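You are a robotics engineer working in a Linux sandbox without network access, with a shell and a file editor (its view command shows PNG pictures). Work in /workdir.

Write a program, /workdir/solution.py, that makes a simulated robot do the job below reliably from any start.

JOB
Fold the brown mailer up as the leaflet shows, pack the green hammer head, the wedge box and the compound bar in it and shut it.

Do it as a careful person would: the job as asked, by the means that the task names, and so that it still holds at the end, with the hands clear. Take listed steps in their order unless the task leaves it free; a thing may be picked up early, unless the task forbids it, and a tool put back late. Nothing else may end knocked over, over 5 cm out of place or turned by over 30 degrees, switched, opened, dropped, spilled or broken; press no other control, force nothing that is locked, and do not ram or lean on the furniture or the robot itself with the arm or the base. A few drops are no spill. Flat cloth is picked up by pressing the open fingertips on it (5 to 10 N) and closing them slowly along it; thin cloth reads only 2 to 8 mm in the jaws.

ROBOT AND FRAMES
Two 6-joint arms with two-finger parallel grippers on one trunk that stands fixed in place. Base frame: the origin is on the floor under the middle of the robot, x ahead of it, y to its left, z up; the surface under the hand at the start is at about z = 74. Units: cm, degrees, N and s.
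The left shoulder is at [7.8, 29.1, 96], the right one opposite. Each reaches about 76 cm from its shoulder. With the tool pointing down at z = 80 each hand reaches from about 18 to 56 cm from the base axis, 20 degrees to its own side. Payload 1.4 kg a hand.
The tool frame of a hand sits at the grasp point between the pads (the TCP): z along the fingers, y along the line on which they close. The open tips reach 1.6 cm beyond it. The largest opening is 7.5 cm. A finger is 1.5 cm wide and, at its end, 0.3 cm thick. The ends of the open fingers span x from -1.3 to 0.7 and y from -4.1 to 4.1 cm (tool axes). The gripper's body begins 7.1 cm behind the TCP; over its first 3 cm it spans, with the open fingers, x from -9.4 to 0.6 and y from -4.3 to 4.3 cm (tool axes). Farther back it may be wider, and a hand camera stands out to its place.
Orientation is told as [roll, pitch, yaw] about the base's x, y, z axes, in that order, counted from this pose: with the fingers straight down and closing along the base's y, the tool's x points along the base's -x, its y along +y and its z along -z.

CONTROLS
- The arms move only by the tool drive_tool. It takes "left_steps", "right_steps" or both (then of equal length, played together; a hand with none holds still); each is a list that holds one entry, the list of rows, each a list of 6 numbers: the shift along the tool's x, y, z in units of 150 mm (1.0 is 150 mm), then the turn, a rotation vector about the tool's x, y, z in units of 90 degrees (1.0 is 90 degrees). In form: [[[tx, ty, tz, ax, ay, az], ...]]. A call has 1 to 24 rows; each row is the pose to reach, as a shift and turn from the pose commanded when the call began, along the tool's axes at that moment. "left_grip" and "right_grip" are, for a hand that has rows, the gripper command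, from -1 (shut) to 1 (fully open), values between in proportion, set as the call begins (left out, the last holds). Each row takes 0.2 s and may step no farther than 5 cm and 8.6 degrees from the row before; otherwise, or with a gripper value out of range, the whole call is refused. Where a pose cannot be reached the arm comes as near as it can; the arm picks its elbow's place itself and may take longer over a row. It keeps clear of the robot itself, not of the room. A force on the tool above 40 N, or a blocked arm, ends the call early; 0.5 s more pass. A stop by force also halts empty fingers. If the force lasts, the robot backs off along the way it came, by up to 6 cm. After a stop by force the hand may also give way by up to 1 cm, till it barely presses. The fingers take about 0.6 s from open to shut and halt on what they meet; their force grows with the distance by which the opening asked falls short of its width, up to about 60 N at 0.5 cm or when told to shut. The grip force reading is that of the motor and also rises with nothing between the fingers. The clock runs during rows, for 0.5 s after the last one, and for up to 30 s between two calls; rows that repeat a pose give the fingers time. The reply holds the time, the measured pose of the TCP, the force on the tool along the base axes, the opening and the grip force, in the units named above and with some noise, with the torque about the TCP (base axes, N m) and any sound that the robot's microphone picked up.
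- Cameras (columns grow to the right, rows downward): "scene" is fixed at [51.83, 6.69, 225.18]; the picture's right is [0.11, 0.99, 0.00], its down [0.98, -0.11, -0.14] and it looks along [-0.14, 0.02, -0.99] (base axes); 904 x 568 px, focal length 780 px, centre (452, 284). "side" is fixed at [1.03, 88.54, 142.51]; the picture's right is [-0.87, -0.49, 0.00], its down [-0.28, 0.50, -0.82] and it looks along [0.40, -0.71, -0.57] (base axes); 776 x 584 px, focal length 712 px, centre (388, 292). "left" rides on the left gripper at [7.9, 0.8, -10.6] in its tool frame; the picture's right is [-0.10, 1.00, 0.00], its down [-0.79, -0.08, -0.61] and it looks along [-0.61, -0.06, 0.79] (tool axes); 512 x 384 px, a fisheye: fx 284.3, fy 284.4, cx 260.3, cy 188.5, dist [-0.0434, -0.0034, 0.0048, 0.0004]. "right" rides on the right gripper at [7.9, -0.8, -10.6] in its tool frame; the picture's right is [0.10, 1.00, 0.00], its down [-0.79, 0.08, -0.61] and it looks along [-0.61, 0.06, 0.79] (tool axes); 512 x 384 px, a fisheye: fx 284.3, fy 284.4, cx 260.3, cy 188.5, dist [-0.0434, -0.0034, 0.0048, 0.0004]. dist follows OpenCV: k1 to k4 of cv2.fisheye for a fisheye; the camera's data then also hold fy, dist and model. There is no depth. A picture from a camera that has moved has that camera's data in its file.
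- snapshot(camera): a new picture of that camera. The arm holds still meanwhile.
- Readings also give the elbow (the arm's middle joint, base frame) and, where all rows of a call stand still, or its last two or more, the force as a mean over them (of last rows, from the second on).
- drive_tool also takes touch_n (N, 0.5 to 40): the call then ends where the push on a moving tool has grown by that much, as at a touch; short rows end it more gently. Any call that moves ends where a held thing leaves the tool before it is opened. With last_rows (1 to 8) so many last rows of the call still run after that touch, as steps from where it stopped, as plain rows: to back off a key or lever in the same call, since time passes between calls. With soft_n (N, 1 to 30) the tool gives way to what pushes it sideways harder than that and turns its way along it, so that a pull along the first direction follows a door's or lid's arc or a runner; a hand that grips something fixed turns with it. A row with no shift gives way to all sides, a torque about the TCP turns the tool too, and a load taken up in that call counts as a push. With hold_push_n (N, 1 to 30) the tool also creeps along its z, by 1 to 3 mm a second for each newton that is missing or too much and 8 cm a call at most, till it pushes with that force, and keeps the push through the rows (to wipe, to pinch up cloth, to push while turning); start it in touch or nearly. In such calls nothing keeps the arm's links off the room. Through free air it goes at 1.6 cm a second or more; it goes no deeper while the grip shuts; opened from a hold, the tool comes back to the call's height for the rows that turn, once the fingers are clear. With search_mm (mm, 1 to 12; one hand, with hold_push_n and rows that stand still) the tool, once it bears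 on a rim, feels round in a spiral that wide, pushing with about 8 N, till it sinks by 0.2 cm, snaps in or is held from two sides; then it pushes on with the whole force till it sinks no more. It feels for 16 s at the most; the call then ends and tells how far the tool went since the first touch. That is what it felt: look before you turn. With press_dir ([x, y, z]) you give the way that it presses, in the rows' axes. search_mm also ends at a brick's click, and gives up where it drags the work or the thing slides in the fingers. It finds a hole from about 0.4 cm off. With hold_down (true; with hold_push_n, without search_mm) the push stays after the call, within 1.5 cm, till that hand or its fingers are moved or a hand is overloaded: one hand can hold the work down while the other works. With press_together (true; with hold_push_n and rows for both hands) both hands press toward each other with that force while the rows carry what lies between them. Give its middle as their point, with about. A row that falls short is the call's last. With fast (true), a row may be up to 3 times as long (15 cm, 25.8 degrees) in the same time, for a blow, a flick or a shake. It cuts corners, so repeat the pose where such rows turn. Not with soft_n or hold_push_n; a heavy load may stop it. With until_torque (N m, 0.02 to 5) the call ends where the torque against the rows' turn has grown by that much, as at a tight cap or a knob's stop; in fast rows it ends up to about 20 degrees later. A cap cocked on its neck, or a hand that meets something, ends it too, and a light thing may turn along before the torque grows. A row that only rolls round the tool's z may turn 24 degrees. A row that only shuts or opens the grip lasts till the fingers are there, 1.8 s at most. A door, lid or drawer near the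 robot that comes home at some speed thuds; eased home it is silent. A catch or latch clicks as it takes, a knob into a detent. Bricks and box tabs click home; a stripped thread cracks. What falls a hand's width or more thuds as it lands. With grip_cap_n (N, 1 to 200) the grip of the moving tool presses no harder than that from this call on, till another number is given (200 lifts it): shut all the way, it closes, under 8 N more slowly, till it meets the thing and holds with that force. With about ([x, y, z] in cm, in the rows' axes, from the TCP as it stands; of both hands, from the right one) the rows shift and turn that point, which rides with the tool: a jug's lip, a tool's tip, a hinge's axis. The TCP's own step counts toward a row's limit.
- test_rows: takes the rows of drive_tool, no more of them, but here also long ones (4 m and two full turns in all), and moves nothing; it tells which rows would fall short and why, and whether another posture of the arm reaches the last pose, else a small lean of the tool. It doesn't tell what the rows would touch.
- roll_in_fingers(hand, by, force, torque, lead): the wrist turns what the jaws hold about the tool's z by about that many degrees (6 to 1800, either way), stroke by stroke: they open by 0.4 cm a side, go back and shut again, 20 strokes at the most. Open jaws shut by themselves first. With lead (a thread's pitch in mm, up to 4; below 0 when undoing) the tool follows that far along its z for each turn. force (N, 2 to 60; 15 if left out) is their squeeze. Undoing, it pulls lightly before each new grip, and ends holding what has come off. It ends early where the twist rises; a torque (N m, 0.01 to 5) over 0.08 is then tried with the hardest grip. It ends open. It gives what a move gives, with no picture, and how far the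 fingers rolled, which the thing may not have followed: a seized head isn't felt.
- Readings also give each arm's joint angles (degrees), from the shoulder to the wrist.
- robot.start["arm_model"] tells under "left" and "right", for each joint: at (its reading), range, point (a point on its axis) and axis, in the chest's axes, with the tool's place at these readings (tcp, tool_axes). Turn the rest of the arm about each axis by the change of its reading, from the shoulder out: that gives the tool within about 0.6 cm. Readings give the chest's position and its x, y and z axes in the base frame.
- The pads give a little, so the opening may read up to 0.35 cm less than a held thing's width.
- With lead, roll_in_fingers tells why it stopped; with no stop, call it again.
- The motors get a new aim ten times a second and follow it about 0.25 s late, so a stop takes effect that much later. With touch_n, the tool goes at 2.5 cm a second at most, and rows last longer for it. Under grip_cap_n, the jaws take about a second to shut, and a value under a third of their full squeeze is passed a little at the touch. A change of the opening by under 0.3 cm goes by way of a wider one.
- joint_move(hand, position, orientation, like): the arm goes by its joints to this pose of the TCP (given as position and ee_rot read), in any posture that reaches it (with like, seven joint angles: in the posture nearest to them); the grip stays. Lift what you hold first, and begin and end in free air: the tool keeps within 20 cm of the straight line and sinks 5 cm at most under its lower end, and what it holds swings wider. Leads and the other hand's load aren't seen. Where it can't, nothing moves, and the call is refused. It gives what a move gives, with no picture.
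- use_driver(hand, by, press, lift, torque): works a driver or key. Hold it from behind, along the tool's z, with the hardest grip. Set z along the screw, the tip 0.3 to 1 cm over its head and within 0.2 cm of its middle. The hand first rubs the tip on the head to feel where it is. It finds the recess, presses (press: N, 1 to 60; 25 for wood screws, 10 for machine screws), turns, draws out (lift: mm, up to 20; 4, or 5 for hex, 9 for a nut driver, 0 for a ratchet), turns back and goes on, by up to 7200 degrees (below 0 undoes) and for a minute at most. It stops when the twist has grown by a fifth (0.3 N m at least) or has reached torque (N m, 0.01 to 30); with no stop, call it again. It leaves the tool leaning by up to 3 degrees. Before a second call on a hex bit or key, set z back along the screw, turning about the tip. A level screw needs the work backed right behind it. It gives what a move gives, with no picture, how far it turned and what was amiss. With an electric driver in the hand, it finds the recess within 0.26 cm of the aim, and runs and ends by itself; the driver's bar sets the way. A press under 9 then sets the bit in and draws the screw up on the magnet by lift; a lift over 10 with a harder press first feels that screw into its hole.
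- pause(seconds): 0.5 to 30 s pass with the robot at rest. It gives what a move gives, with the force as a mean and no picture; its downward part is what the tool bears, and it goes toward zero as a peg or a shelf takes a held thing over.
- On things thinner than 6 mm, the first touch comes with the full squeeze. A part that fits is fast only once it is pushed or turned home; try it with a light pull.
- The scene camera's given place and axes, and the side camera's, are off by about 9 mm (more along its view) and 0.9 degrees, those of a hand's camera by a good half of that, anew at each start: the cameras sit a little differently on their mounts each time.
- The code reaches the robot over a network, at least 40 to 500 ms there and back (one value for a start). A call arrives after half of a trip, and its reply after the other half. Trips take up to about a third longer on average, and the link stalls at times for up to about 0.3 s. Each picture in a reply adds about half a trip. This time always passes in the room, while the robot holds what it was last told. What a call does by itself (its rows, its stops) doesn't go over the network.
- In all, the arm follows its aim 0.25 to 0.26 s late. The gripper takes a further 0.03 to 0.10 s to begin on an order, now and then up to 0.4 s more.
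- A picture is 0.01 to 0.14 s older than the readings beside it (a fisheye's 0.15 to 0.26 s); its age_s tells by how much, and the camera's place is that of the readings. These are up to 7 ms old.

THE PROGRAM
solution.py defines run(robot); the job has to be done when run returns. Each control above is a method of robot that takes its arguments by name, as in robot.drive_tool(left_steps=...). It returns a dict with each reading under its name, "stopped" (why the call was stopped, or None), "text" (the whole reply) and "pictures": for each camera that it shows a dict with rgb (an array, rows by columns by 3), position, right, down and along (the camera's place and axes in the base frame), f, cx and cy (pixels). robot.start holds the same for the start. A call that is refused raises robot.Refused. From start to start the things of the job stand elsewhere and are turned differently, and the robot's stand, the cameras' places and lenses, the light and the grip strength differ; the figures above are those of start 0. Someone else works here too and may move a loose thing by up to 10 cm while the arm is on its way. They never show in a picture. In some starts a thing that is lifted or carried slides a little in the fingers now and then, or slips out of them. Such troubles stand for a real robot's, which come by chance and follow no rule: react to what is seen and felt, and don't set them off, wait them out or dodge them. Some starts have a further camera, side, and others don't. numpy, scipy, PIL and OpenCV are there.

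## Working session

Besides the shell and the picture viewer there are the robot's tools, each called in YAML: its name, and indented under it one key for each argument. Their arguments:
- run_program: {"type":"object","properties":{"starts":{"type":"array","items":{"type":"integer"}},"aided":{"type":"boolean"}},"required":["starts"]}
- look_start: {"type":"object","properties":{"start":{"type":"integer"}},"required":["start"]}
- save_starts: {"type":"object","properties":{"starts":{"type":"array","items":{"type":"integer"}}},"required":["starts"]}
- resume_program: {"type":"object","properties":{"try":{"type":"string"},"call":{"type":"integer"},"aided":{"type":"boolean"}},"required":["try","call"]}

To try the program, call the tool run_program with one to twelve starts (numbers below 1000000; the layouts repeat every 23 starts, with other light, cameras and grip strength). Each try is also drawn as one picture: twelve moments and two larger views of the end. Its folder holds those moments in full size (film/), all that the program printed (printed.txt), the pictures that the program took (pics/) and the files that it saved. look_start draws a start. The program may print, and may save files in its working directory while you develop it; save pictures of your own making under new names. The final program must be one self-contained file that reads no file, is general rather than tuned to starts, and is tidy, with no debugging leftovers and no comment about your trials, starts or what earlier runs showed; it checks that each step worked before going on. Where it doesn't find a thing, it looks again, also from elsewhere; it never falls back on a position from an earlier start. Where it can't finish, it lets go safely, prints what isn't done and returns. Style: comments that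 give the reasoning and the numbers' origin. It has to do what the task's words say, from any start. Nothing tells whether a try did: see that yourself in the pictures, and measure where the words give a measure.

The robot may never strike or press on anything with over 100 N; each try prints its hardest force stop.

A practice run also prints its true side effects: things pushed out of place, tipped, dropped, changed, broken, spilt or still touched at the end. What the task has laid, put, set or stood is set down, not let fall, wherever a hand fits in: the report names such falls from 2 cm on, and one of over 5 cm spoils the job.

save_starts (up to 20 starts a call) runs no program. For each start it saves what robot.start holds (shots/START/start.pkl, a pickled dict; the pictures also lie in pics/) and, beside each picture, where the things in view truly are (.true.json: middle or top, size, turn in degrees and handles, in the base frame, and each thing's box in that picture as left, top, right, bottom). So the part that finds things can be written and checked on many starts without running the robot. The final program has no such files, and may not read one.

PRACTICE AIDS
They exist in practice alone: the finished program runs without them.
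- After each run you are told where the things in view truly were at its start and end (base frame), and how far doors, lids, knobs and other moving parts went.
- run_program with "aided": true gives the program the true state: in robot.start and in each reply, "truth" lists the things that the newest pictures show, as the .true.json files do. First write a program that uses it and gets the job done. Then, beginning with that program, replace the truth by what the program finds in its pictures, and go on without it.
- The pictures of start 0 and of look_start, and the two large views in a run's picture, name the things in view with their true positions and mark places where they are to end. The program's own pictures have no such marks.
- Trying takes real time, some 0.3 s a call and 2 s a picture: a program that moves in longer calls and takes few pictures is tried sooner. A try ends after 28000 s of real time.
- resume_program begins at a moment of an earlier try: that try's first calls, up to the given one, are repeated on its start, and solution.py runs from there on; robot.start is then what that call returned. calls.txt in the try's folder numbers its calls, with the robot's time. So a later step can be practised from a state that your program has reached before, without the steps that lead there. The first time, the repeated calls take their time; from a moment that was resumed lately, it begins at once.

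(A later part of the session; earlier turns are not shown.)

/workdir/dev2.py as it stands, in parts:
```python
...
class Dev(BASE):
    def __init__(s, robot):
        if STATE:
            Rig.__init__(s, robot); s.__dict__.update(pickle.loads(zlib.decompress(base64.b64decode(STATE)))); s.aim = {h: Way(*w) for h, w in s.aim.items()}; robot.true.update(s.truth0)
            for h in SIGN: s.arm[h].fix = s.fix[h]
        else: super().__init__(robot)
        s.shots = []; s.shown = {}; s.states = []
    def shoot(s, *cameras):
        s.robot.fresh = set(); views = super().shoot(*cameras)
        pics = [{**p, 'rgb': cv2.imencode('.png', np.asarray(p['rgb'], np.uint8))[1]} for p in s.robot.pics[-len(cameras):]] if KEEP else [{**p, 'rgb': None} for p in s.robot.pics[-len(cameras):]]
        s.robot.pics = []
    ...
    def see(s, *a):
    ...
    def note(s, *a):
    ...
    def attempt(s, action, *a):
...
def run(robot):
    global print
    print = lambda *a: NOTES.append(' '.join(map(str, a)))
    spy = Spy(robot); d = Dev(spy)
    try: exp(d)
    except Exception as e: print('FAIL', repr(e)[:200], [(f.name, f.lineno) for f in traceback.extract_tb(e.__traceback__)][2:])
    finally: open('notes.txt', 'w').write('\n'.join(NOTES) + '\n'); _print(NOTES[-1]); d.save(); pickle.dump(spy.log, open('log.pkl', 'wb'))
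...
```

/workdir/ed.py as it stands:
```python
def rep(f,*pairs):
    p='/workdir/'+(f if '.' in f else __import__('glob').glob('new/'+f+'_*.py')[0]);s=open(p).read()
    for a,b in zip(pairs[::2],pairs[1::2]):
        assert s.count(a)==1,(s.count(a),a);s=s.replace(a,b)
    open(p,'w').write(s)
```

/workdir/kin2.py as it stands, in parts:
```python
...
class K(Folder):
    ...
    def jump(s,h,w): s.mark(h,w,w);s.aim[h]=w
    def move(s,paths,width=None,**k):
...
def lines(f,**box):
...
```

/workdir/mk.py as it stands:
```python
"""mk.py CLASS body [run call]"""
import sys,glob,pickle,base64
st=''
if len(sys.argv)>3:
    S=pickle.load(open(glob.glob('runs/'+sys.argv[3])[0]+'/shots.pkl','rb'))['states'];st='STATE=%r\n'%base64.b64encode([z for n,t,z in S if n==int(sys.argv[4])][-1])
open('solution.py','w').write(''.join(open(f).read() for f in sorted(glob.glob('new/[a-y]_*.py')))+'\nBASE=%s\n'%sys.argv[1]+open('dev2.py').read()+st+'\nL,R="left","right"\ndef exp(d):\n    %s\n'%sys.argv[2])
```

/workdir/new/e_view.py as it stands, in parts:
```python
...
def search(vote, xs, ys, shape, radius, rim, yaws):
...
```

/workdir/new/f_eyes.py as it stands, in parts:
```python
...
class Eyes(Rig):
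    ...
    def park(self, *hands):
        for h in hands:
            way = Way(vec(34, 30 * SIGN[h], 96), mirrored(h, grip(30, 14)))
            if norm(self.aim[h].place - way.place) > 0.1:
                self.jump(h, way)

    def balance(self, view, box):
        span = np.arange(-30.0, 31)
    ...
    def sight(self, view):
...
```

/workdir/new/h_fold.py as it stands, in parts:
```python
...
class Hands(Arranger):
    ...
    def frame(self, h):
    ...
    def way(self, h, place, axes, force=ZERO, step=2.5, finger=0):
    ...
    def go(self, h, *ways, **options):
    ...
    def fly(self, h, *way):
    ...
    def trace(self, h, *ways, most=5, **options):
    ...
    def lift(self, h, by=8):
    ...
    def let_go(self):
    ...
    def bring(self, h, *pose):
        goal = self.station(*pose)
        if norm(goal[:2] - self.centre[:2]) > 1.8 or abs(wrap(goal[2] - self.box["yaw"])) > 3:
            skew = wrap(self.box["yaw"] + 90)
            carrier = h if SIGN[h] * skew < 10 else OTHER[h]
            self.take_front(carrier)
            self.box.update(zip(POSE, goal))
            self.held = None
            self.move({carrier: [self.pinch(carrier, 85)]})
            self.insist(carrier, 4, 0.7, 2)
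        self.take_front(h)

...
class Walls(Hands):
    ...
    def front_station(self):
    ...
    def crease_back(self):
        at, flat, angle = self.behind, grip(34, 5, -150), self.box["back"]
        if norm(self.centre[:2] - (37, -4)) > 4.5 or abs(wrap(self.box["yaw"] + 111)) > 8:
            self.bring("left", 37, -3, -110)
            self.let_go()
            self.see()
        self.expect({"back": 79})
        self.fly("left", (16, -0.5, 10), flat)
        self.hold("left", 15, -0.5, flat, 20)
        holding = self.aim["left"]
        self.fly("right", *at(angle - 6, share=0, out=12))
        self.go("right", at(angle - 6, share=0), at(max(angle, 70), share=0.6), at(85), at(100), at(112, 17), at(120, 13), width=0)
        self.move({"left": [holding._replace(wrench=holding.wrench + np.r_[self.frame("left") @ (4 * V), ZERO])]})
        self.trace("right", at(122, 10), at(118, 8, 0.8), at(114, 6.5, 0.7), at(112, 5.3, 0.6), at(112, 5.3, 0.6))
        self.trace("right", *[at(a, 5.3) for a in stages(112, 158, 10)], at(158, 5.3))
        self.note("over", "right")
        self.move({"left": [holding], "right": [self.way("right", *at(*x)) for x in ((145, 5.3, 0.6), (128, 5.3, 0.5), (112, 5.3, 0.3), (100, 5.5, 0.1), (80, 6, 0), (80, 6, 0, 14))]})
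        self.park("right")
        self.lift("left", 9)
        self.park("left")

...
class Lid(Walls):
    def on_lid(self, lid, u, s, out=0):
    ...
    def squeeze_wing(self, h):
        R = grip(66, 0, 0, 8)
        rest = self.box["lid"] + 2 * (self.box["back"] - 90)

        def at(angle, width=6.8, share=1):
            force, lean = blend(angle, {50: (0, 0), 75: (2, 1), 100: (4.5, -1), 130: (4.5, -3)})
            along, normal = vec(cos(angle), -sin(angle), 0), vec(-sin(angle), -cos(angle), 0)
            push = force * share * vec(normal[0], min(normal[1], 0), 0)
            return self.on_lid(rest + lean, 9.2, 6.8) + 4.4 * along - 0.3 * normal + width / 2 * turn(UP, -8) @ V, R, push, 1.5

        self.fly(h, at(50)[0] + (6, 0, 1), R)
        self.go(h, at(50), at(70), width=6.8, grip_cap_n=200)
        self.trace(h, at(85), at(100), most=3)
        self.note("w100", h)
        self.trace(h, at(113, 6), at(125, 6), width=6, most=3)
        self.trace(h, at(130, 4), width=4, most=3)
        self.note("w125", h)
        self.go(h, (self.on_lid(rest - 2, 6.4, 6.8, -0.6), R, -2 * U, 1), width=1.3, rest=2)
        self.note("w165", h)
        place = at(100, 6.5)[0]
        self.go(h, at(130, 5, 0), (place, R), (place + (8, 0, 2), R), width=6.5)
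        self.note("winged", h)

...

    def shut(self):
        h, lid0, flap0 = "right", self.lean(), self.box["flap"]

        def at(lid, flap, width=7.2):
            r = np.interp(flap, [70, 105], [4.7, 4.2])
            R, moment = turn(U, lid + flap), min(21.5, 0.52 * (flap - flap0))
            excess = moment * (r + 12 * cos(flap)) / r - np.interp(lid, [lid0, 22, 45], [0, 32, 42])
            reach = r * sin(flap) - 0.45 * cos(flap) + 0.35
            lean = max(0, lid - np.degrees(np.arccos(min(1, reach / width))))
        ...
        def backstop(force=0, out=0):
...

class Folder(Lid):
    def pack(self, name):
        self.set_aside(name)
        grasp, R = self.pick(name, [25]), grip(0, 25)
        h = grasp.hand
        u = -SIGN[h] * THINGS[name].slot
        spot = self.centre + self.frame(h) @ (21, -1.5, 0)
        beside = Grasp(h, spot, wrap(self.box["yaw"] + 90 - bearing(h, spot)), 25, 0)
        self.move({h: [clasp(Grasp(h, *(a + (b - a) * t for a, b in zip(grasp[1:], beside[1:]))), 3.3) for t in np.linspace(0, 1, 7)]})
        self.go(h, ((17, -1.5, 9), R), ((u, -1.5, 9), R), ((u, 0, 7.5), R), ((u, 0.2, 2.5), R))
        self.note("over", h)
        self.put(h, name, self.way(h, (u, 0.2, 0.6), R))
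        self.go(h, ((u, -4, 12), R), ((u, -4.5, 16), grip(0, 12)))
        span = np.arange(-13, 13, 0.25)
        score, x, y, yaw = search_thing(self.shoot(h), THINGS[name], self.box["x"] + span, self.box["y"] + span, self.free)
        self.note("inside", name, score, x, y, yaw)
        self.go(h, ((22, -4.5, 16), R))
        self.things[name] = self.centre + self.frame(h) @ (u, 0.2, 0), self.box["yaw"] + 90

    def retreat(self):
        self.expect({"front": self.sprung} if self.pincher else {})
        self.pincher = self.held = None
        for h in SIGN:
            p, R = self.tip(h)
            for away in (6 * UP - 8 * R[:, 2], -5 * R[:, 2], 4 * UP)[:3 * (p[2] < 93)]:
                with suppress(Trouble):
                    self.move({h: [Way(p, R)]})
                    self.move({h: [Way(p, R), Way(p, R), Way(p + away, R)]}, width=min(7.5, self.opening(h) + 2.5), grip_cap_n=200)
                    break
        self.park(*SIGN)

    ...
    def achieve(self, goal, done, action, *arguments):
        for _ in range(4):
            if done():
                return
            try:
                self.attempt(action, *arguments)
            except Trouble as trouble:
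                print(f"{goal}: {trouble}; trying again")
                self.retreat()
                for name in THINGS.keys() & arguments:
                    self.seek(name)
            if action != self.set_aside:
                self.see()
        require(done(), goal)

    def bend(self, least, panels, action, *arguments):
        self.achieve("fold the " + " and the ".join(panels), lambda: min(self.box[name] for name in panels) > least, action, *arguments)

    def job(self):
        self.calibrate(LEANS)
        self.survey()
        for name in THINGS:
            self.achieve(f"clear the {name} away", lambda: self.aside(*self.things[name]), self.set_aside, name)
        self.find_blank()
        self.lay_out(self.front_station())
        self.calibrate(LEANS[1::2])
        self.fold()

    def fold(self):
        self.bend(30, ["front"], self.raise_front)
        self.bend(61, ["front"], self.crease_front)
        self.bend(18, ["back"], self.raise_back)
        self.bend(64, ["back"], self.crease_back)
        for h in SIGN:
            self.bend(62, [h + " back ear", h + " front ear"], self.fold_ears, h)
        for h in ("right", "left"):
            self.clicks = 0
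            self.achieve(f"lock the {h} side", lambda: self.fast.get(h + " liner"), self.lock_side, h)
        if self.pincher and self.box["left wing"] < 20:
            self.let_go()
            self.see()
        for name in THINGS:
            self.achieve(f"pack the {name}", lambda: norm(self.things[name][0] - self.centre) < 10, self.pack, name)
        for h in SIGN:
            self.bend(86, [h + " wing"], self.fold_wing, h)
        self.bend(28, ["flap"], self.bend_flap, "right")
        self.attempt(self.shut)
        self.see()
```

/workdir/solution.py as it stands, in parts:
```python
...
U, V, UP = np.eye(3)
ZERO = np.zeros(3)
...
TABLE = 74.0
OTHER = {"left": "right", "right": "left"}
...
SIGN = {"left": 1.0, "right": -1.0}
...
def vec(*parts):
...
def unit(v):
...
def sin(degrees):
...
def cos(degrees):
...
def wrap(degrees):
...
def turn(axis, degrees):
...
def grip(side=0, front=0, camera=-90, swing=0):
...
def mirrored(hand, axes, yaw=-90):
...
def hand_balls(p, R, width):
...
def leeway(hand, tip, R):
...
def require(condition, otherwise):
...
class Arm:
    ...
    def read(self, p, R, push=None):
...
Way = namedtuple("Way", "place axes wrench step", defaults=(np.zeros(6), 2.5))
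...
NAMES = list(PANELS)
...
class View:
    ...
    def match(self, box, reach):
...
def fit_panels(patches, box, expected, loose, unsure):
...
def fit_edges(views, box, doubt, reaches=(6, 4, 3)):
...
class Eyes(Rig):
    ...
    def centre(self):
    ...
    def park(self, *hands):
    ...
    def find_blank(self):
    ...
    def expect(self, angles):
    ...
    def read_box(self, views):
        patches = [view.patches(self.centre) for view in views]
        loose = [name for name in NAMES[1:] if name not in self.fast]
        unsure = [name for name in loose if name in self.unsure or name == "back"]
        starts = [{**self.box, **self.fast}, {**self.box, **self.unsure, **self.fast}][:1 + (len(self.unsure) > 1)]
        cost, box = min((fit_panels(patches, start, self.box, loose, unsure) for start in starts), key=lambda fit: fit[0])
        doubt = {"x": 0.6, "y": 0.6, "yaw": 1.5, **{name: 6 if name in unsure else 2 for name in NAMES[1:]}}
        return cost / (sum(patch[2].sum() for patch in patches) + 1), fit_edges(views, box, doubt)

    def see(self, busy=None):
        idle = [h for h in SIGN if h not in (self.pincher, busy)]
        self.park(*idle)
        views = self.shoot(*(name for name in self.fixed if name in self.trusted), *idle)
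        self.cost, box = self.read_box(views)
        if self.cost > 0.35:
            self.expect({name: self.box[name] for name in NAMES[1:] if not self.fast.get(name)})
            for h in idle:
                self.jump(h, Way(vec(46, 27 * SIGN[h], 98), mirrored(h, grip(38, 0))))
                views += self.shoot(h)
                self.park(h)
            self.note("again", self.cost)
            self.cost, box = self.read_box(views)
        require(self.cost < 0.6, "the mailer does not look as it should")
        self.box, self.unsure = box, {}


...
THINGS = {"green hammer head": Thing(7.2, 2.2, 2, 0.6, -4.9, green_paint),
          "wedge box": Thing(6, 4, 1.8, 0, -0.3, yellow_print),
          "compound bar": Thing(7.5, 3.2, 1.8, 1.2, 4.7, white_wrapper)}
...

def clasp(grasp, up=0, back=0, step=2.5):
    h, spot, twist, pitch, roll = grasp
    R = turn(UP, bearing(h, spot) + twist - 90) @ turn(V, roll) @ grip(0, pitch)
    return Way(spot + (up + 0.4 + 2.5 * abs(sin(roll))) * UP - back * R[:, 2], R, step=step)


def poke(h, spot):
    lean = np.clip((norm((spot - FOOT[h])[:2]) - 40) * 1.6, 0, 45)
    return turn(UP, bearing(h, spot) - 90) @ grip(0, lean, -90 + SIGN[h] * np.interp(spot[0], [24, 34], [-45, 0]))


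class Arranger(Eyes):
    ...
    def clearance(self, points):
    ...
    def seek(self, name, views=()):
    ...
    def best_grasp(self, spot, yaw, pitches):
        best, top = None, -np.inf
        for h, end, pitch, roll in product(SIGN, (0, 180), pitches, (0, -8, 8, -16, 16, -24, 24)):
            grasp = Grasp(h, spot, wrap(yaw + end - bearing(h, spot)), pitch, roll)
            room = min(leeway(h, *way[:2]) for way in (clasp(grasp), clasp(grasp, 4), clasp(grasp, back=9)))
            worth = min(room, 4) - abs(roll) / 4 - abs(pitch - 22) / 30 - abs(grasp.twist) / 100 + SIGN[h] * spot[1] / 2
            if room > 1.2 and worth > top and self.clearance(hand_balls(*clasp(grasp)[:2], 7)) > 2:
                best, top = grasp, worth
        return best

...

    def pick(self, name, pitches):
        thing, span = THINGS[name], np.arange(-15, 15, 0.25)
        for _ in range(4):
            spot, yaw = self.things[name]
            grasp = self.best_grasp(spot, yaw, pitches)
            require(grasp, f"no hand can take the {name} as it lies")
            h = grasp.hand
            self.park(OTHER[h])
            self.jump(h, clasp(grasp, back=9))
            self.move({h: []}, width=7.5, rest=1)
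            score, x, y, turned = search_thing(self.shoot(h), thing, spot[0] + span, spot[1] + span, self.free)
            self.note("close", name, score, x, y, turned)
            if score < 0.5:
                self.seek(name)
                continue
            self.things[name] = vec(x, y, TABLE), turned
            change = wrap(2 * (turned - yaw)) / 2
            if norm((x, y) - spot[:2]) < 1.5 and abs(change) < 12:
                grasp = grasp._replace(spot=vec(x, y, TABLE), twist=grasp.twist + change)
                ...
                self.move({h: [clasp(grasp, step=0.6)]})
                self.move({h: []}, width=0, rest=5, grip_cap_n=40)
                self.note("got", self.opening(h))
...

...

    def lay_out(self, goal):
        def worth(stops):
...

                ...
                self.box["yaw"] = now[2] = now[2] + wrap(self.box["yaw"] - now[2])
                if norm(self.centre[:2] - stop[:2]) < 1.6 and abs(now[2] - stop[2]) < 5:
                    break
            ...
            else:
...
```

View /workdir/v/a.png

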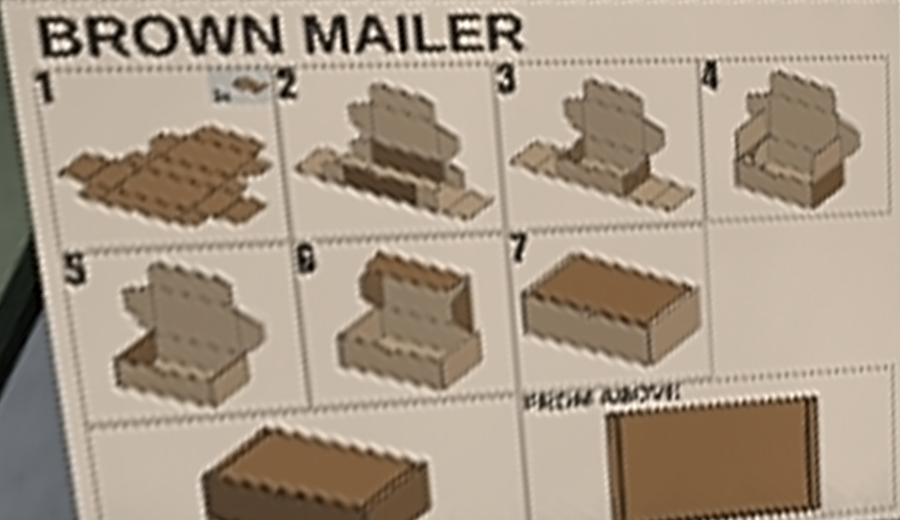

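```bash
cd /workdir; python3 - <<'EOF'
from ed import rep
rep('f','''        cost, box = min((fit_panels(patches, start, self.box, loose, unsure) for start in starts), key=lambda fit: fit[0])
        doubt = {"x": 0.6, "y": 0.6, "yaw": 1.5, **{name: 6 if name in unsure else 2 for name in NAMES[1:]}}
        return cost / (sum(patch[2].sum() for patch in patches) + 1), fit_edges(views, box, doubt)
''','''        box = min((fit_panels(patches, start, self.box, loose, unsure) for start in starts), key=lambda fit: fit[0])[1]
        box = fit_edges(views, box, {"x": 0.6, "y": 0.6, "yaw": 1.5, **{name: 6 if name in unsure else 2 for name in NAMES[1:]}})
        found = np.concatenate([((m.quality > 0.2) & (abs(m.offset) < 2))[m.outer] for m in (view.match(box, 3) for view in views)])
        return found.sum() / (len(found) + 5), box
''','if self.cost > 0.35:','if self.cost < 0.6:','Way(vec(46, 27 * SIGN[h], 98), mirrored(h, grip(38, 0)))','Way(vec(30, 22 * SIGN[h], 100), mirrored(h, grip(22, 22)))','self.cost < 0.6, "the','self.cost > 0.42, "the')
rep('g','''def clasp(grasp, up=0, back=0, step=2.5):''','''def clasp(grasp, up=0, back=0, step=2.5, width=5):''','2.5 * abs(sin(roll))','width / 2 * abs(sin(roll))',
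'(0, -8, 8, -16, 16, -24, 24)','(0, -6, 6, -12, 12)',
'''    def pick(self, name, pitches):
        thing, span = THINGS[name], np.arange(-15, 15, 0.25)
        for _ in range(4):
''','''    def rake(self, name):
        spot, yaw = self.things[name]
        h = "left" if spot[1] > 0 else "right"
        pull, along = unit(vec(36, 30 * SIGN[h], TABLE) - spot), turn(UP, yaw) @ U
        top, R = spot + 1.5 * np.sign(along @ pull) * along + THINGS[name].height * UP, poke(h, spot)
        require(leeway(h, top, R) > 0.5 and self.clearance(hand_balls(top, R, 0)) > 1.5, f"no hand reaches the {name}")
        self.park(OTHER[h])
        self.jump(h, Way(top + 4 * UP - 3 * R[:, 2], R))
        self.move({h: []}, width=0, rest=2)
        wrench = np.r_[3 * pull - 6 * UP, ZERO]
        self.move({h: [Way(top + UP, R), Way(top, R, step=0.5), Way(top, R, wrench), Way(top + 11 * pull, R, wrench, 1.2),
                       Way(top + 11 * pull, R), Way(top + 11 * pull + 7 * UP, R)]})
        self.seek(name)

    def pick(self, name, pitches):
        thing, span = THINGS[name], np.arange(-15, 15, 0.25)
        for _ in range(5):
''','''            require(grasp, f"no hand can take the {name} as it lies")
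''','''            if not grasp:
                self.rake(name)
                continue
''','''                self.move({h: []}, width=0, rest=5, grip_cap_n=40)''','''                self.move({h: [clasp(grasp, width=2)]}, width=0, rest=4, grip_cap_n=40)''',
'- 40) * 1.6, 0, 45)','- 40) * 1.6, 0, 56)')
rep('h','''        self.things[name] = self.centre + self.frame(h) @ (u, 0.2, 0), self.box["yaw"] + 90
''','''        require(score > 0.3, f"the {name} is not seen in the mailer")
        self.things[name] = vec(x, y, TABLE), yaw

    def packed(self, name):
        return (abs((self.things[name][0] - self.centre) @ self.frame("right")) < (9.5, 6, 1)).all()
''','''lambda: norm(self.things[name][0] - self.centre) < 10, self.pack''','''lambda tries: self.packed(name), self.pack''',
'''        for _ in range(4):
            if done():
                return
            try:
                self.attempt(action, *arguments)
            except Trouble as trouble:
                print(f"{goal}: {trouble}; trying again")
                self.retreat()
                for name in THINGS.keys() & arguments:
                    self.seek(name)
            if action != self.set_aside:
                self.see()
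        require(done(), goal)
''','''        self.goal = goal
        for tries in range(5):
            if done(tries):
                return
            try:
                self.attempt(action, *arguments)
            except Trouble as trouble:
                print(f"Trouble with the step '{goal}': {trouble}.")
                self.retreat()
                for name in THINGS.keys() & arguments:
                    self.seek(name)
            self.see()
        require(done(5), "five tries did not do it")
''','''lambda: min(self.box[name] for name in panels) > least, action''','''lambda tries: min(self.box[name] for name in panels) > least - tries, action''',
'lambda: self.aside','lambda tries: self.aside','lambda: self.fast.get','lambda tries: self.fast.get',
'''        for h in SIGN:
            self.bend(86, [h + " wing"], self.fold_wing, h)
        self.bend(28, ["flap"], self.bend_flap, "right")
        self.attempt(self.shut)
        self.see()
''','''        self.achieve("shut the lid", lambda tries: self.box["back"] + self.box["lid"] > 176 and self.box["flap"] > 75, self.close)

    def close(self):
        if self.box["lid"] < 22:
            for h in SIGN:
                self.bend(88.5, [h + " wing"], self.fold_wing, h)
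            self.bend(29, ["flap"], self.bend_flap, "right")
        if self.pincher:
            self.let_go()
            self.see()
        self.goal = "shut the lid"
        self.attempt(self.shut)
''','self.bend(61, ["front"]','self.bend(62, ["front"]','self.bend(64, ["back"]','self.bend(65, ["back"]',
'''        self.find_blank()
        self.lay_out(self.front_station())
        self.calibrate''','''        self.achieve("slide the mailer to where both hands reach it", lambda tries: self.lies_at(self.front_station()), self.lay_out, tuple(self.front_station()))
        self.calibrate''',
'width=1.3, rest=2)','width=1, rest=3)')
s=open('new/h_fold.py').read();a=s.index('    def shut(self):');b=s.index('class Folder')
s=s[:a]+'''    def backstop(self, force=0, out=0):
        return vec(3 + 4 * out, 7 + min(out, 1.5), 5 + out), grip(58, 0, -90, -4), -force * V

    def tuck(self, h):
        def at(lid, flap, width=7.2):
            lid = max(lid, min(open_lid, 52))
            r = np.interp(flap, [70, 105], [4.7, 4.2])
            R, moment = turn(U, lid + flap), np.clip(0.52 * (flap - open_flap), 0, 21.5)
            excess = moment * (r + 12 * cos(flap)) / r - np.clip(1.05 * (lid - open_lid), 0, 42)
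            reach = r * sin(flap) - 0.45 * cos(flap) + 0.35
            lean = max(0, lid - np.degrees(np.arccos(min(1, reach / width))))
            if flap < 100:
                force = R @ vec(0, -moment / r, -excess / (12 * sin(flap)))
            else:
                force = -moment / r * R @ V + excess / 8 * turn(U, lid) @ V
            axes = grip(np.interp(lid + flap, [50, 130], [50, 25]), lean, 0)
            return self.on_lid(lid, 0, 12) + R @ (0, 0.45, r), axes, force, 1.2, -width / 2 * np.sign(axes[1, 1])

        open_lid, open_flap = self.lean(), self.box["flap"]
        self.expect({"lid": 37, "flap": 62})
        place, *rest = at(open_lid, open_flap)
        self.fly(h, place + (2, -1, 3.5 + 3 * (open_lid > 20)), *rest)
        self.go(h, width=7.2, rest=2)
        bent = [open_flap + share * (92 - open_flap) for share in (0, 0.07, 0.22, 0.44, 0.72, 1)]
        self.go(h, at(open_lid, bent[0]), at(open_lid / 2 + 8, bent[1]), at(15, bent[2]))
        self.trace(h, at(21, bent[3]), at(22, bent[4]), at(22, bent[5]), most=3)
        self.note("s1", h)
        self.go(h, at(23, 102, 5.4), width=5.4)
        self.note("s1", h)
        self.go(OTHER[h], self.backstop(1))
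        behind = self.trace(h, at(30, 107, 5.4), at(38, 108, 5.4), most=3)
        self.note("s2", h)
        require(behind < 1.8, "a wing does not go in")
        self.go(OTHER[h], self.backstop(2.5))
        self.trace(h, at(44, 108, 6), at(51, 108, 6), at(56, 108, 6), at(62, 108, 6), at(66, 108, 6), width=6, most=3)
        self.note("s3", h)

    def shut(self):
        def press(lid, lean, force, width=7.5, out=0.3):
            axes = grip(22, lean, 0)
            return self.on_lid(lid, 0, 6.6, out), axes, -force * UP, 0.5, width / 2 * np.sign(axes[1, 1])

        h, lid = "right", self.lean()
        self.fly("left", (22, 0, 14), grip(45))
        self.go("left", self.backstop(out=4), self.backstop(out=1), width=0)
        if lid > 58 and self.box["flap"] > 80:
            place, *rest = press(lid, 0, 0)
            self.fly(h, place + 7 * UP, *rest)
            self.go("left", self.backstop())
            self.go(h, (place + UP, rest[0], ZERO, 2, rest[-1]), (place, *rest), width=7.5)
        else:
            self.tuck(h)
            self.move({h: [self.way(h, *press(72, 6, 8, 6))], "left": [self.way("left", *self.backstop())]})
        self.note("s4", h)
        self.expect({"back": 91, "lid": 91, "flap": 88})
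        self.go(h, press(77, -4, 9), press(83, -12, 10), press(90, -12, 11), width=7.5, rest=2)
        self.note("s5", h)
        self.lift(h, 5)
        self.go("left", self.backstop(out=4))


'''+s[b:]
open('new/h_fold.py','w').write(s)
rep('g','''                if norm(self.centre[:2] - stop[:2]) < 1.6 and abs(now[2] - stop[2]) < 5:''','''                if self.lies_at(stop):''',
'''    def lay_out(self, goal):''','''    def lies_at(self, pose, near=1.6, skew=5):
        return norm(self.centre[:2] - pose[:2]) < near and abs(wrap(self.box["yaw"] - pose[2])) < skew

    def lay_out(self, goal):''')
rep('h','''        if norm(goal[:2] - self.centre[:2]) > 1.8 or abs(wrap(goal[2] - self.box["yaw"])) > 3:''','''        if not self.lies_at(goal, 1.8, 3):''',
'''        if norm(self.centre[:2] - (37, -4)) > 4.5 or abs(wrap(self.box["yaw"] + 111)) > 8:''','''        if not self.lies_at((37, -4, -111), 4.5, 8):''')
rep('dev2.py',"'FAIL', repr","'FAIL', getattr(d, 'goal', 0), repr")
EOF
python3 mk.py Folder "d.job()"; python3 -m pyflakes solution.py 2>&1 | head; python3 - <<'EOF'
exec(open('/workdir/kin2.py').read())
for lid,flap in ((0,38),(37,70),(63,102)):
    K.unsure={};K.fast={};lines(lambda k:k.shut(),x=39,y=0,yaw=-90,back=88,lid=lid,flap=flap);print()
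EOF
```

```text
python3.13: No module named pyflakes
```

```bash
cd /workdir; python3 - <<'EOF'
from ed import rep
rep('h','''            self.see()
        require(done(5)''','''            if "front" in self.fast:
                self.find_blank()
            else:
                self.see()
        require(done(5)''')
rep('f','''                        self.jump(h, way)
                        self.sight(*self.shoot(h))
''','''                        with suppress(Trouble):
                            self.jump(h, way)
                            self.sight(*self.shoot(h))
''')
EOF
python3 mk.py Folder "d.job()"; cat > sm.py <<'EOF'
"""sm.py RUN : the steps tried, troubles and oddities"""
import sys,glob,re
for d in sorted(glob.glob('runs/%s*'%sys.argv[1]),key=lambda d:int(d.split('start')[1])):
    L=open(d+'/notes.txt').read().split('\n');steps=[l.split(' ',1)[1] for l in L if l.startswith('#')]
    print('==',d[5:],'repeats:',[(s,steps.count(s)) for s in dict.fromkeys(steps) if steps.count(s)>1])
    for l in L:
        if l.startswith('#'): tag=l[:22]
        if re.search(r'Trouble|FAIL|again|!|REFUSED|>> (?!heard: click, click)',l): print('  ',tag,l[:170])
EOF
```

```text
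(no output)
```

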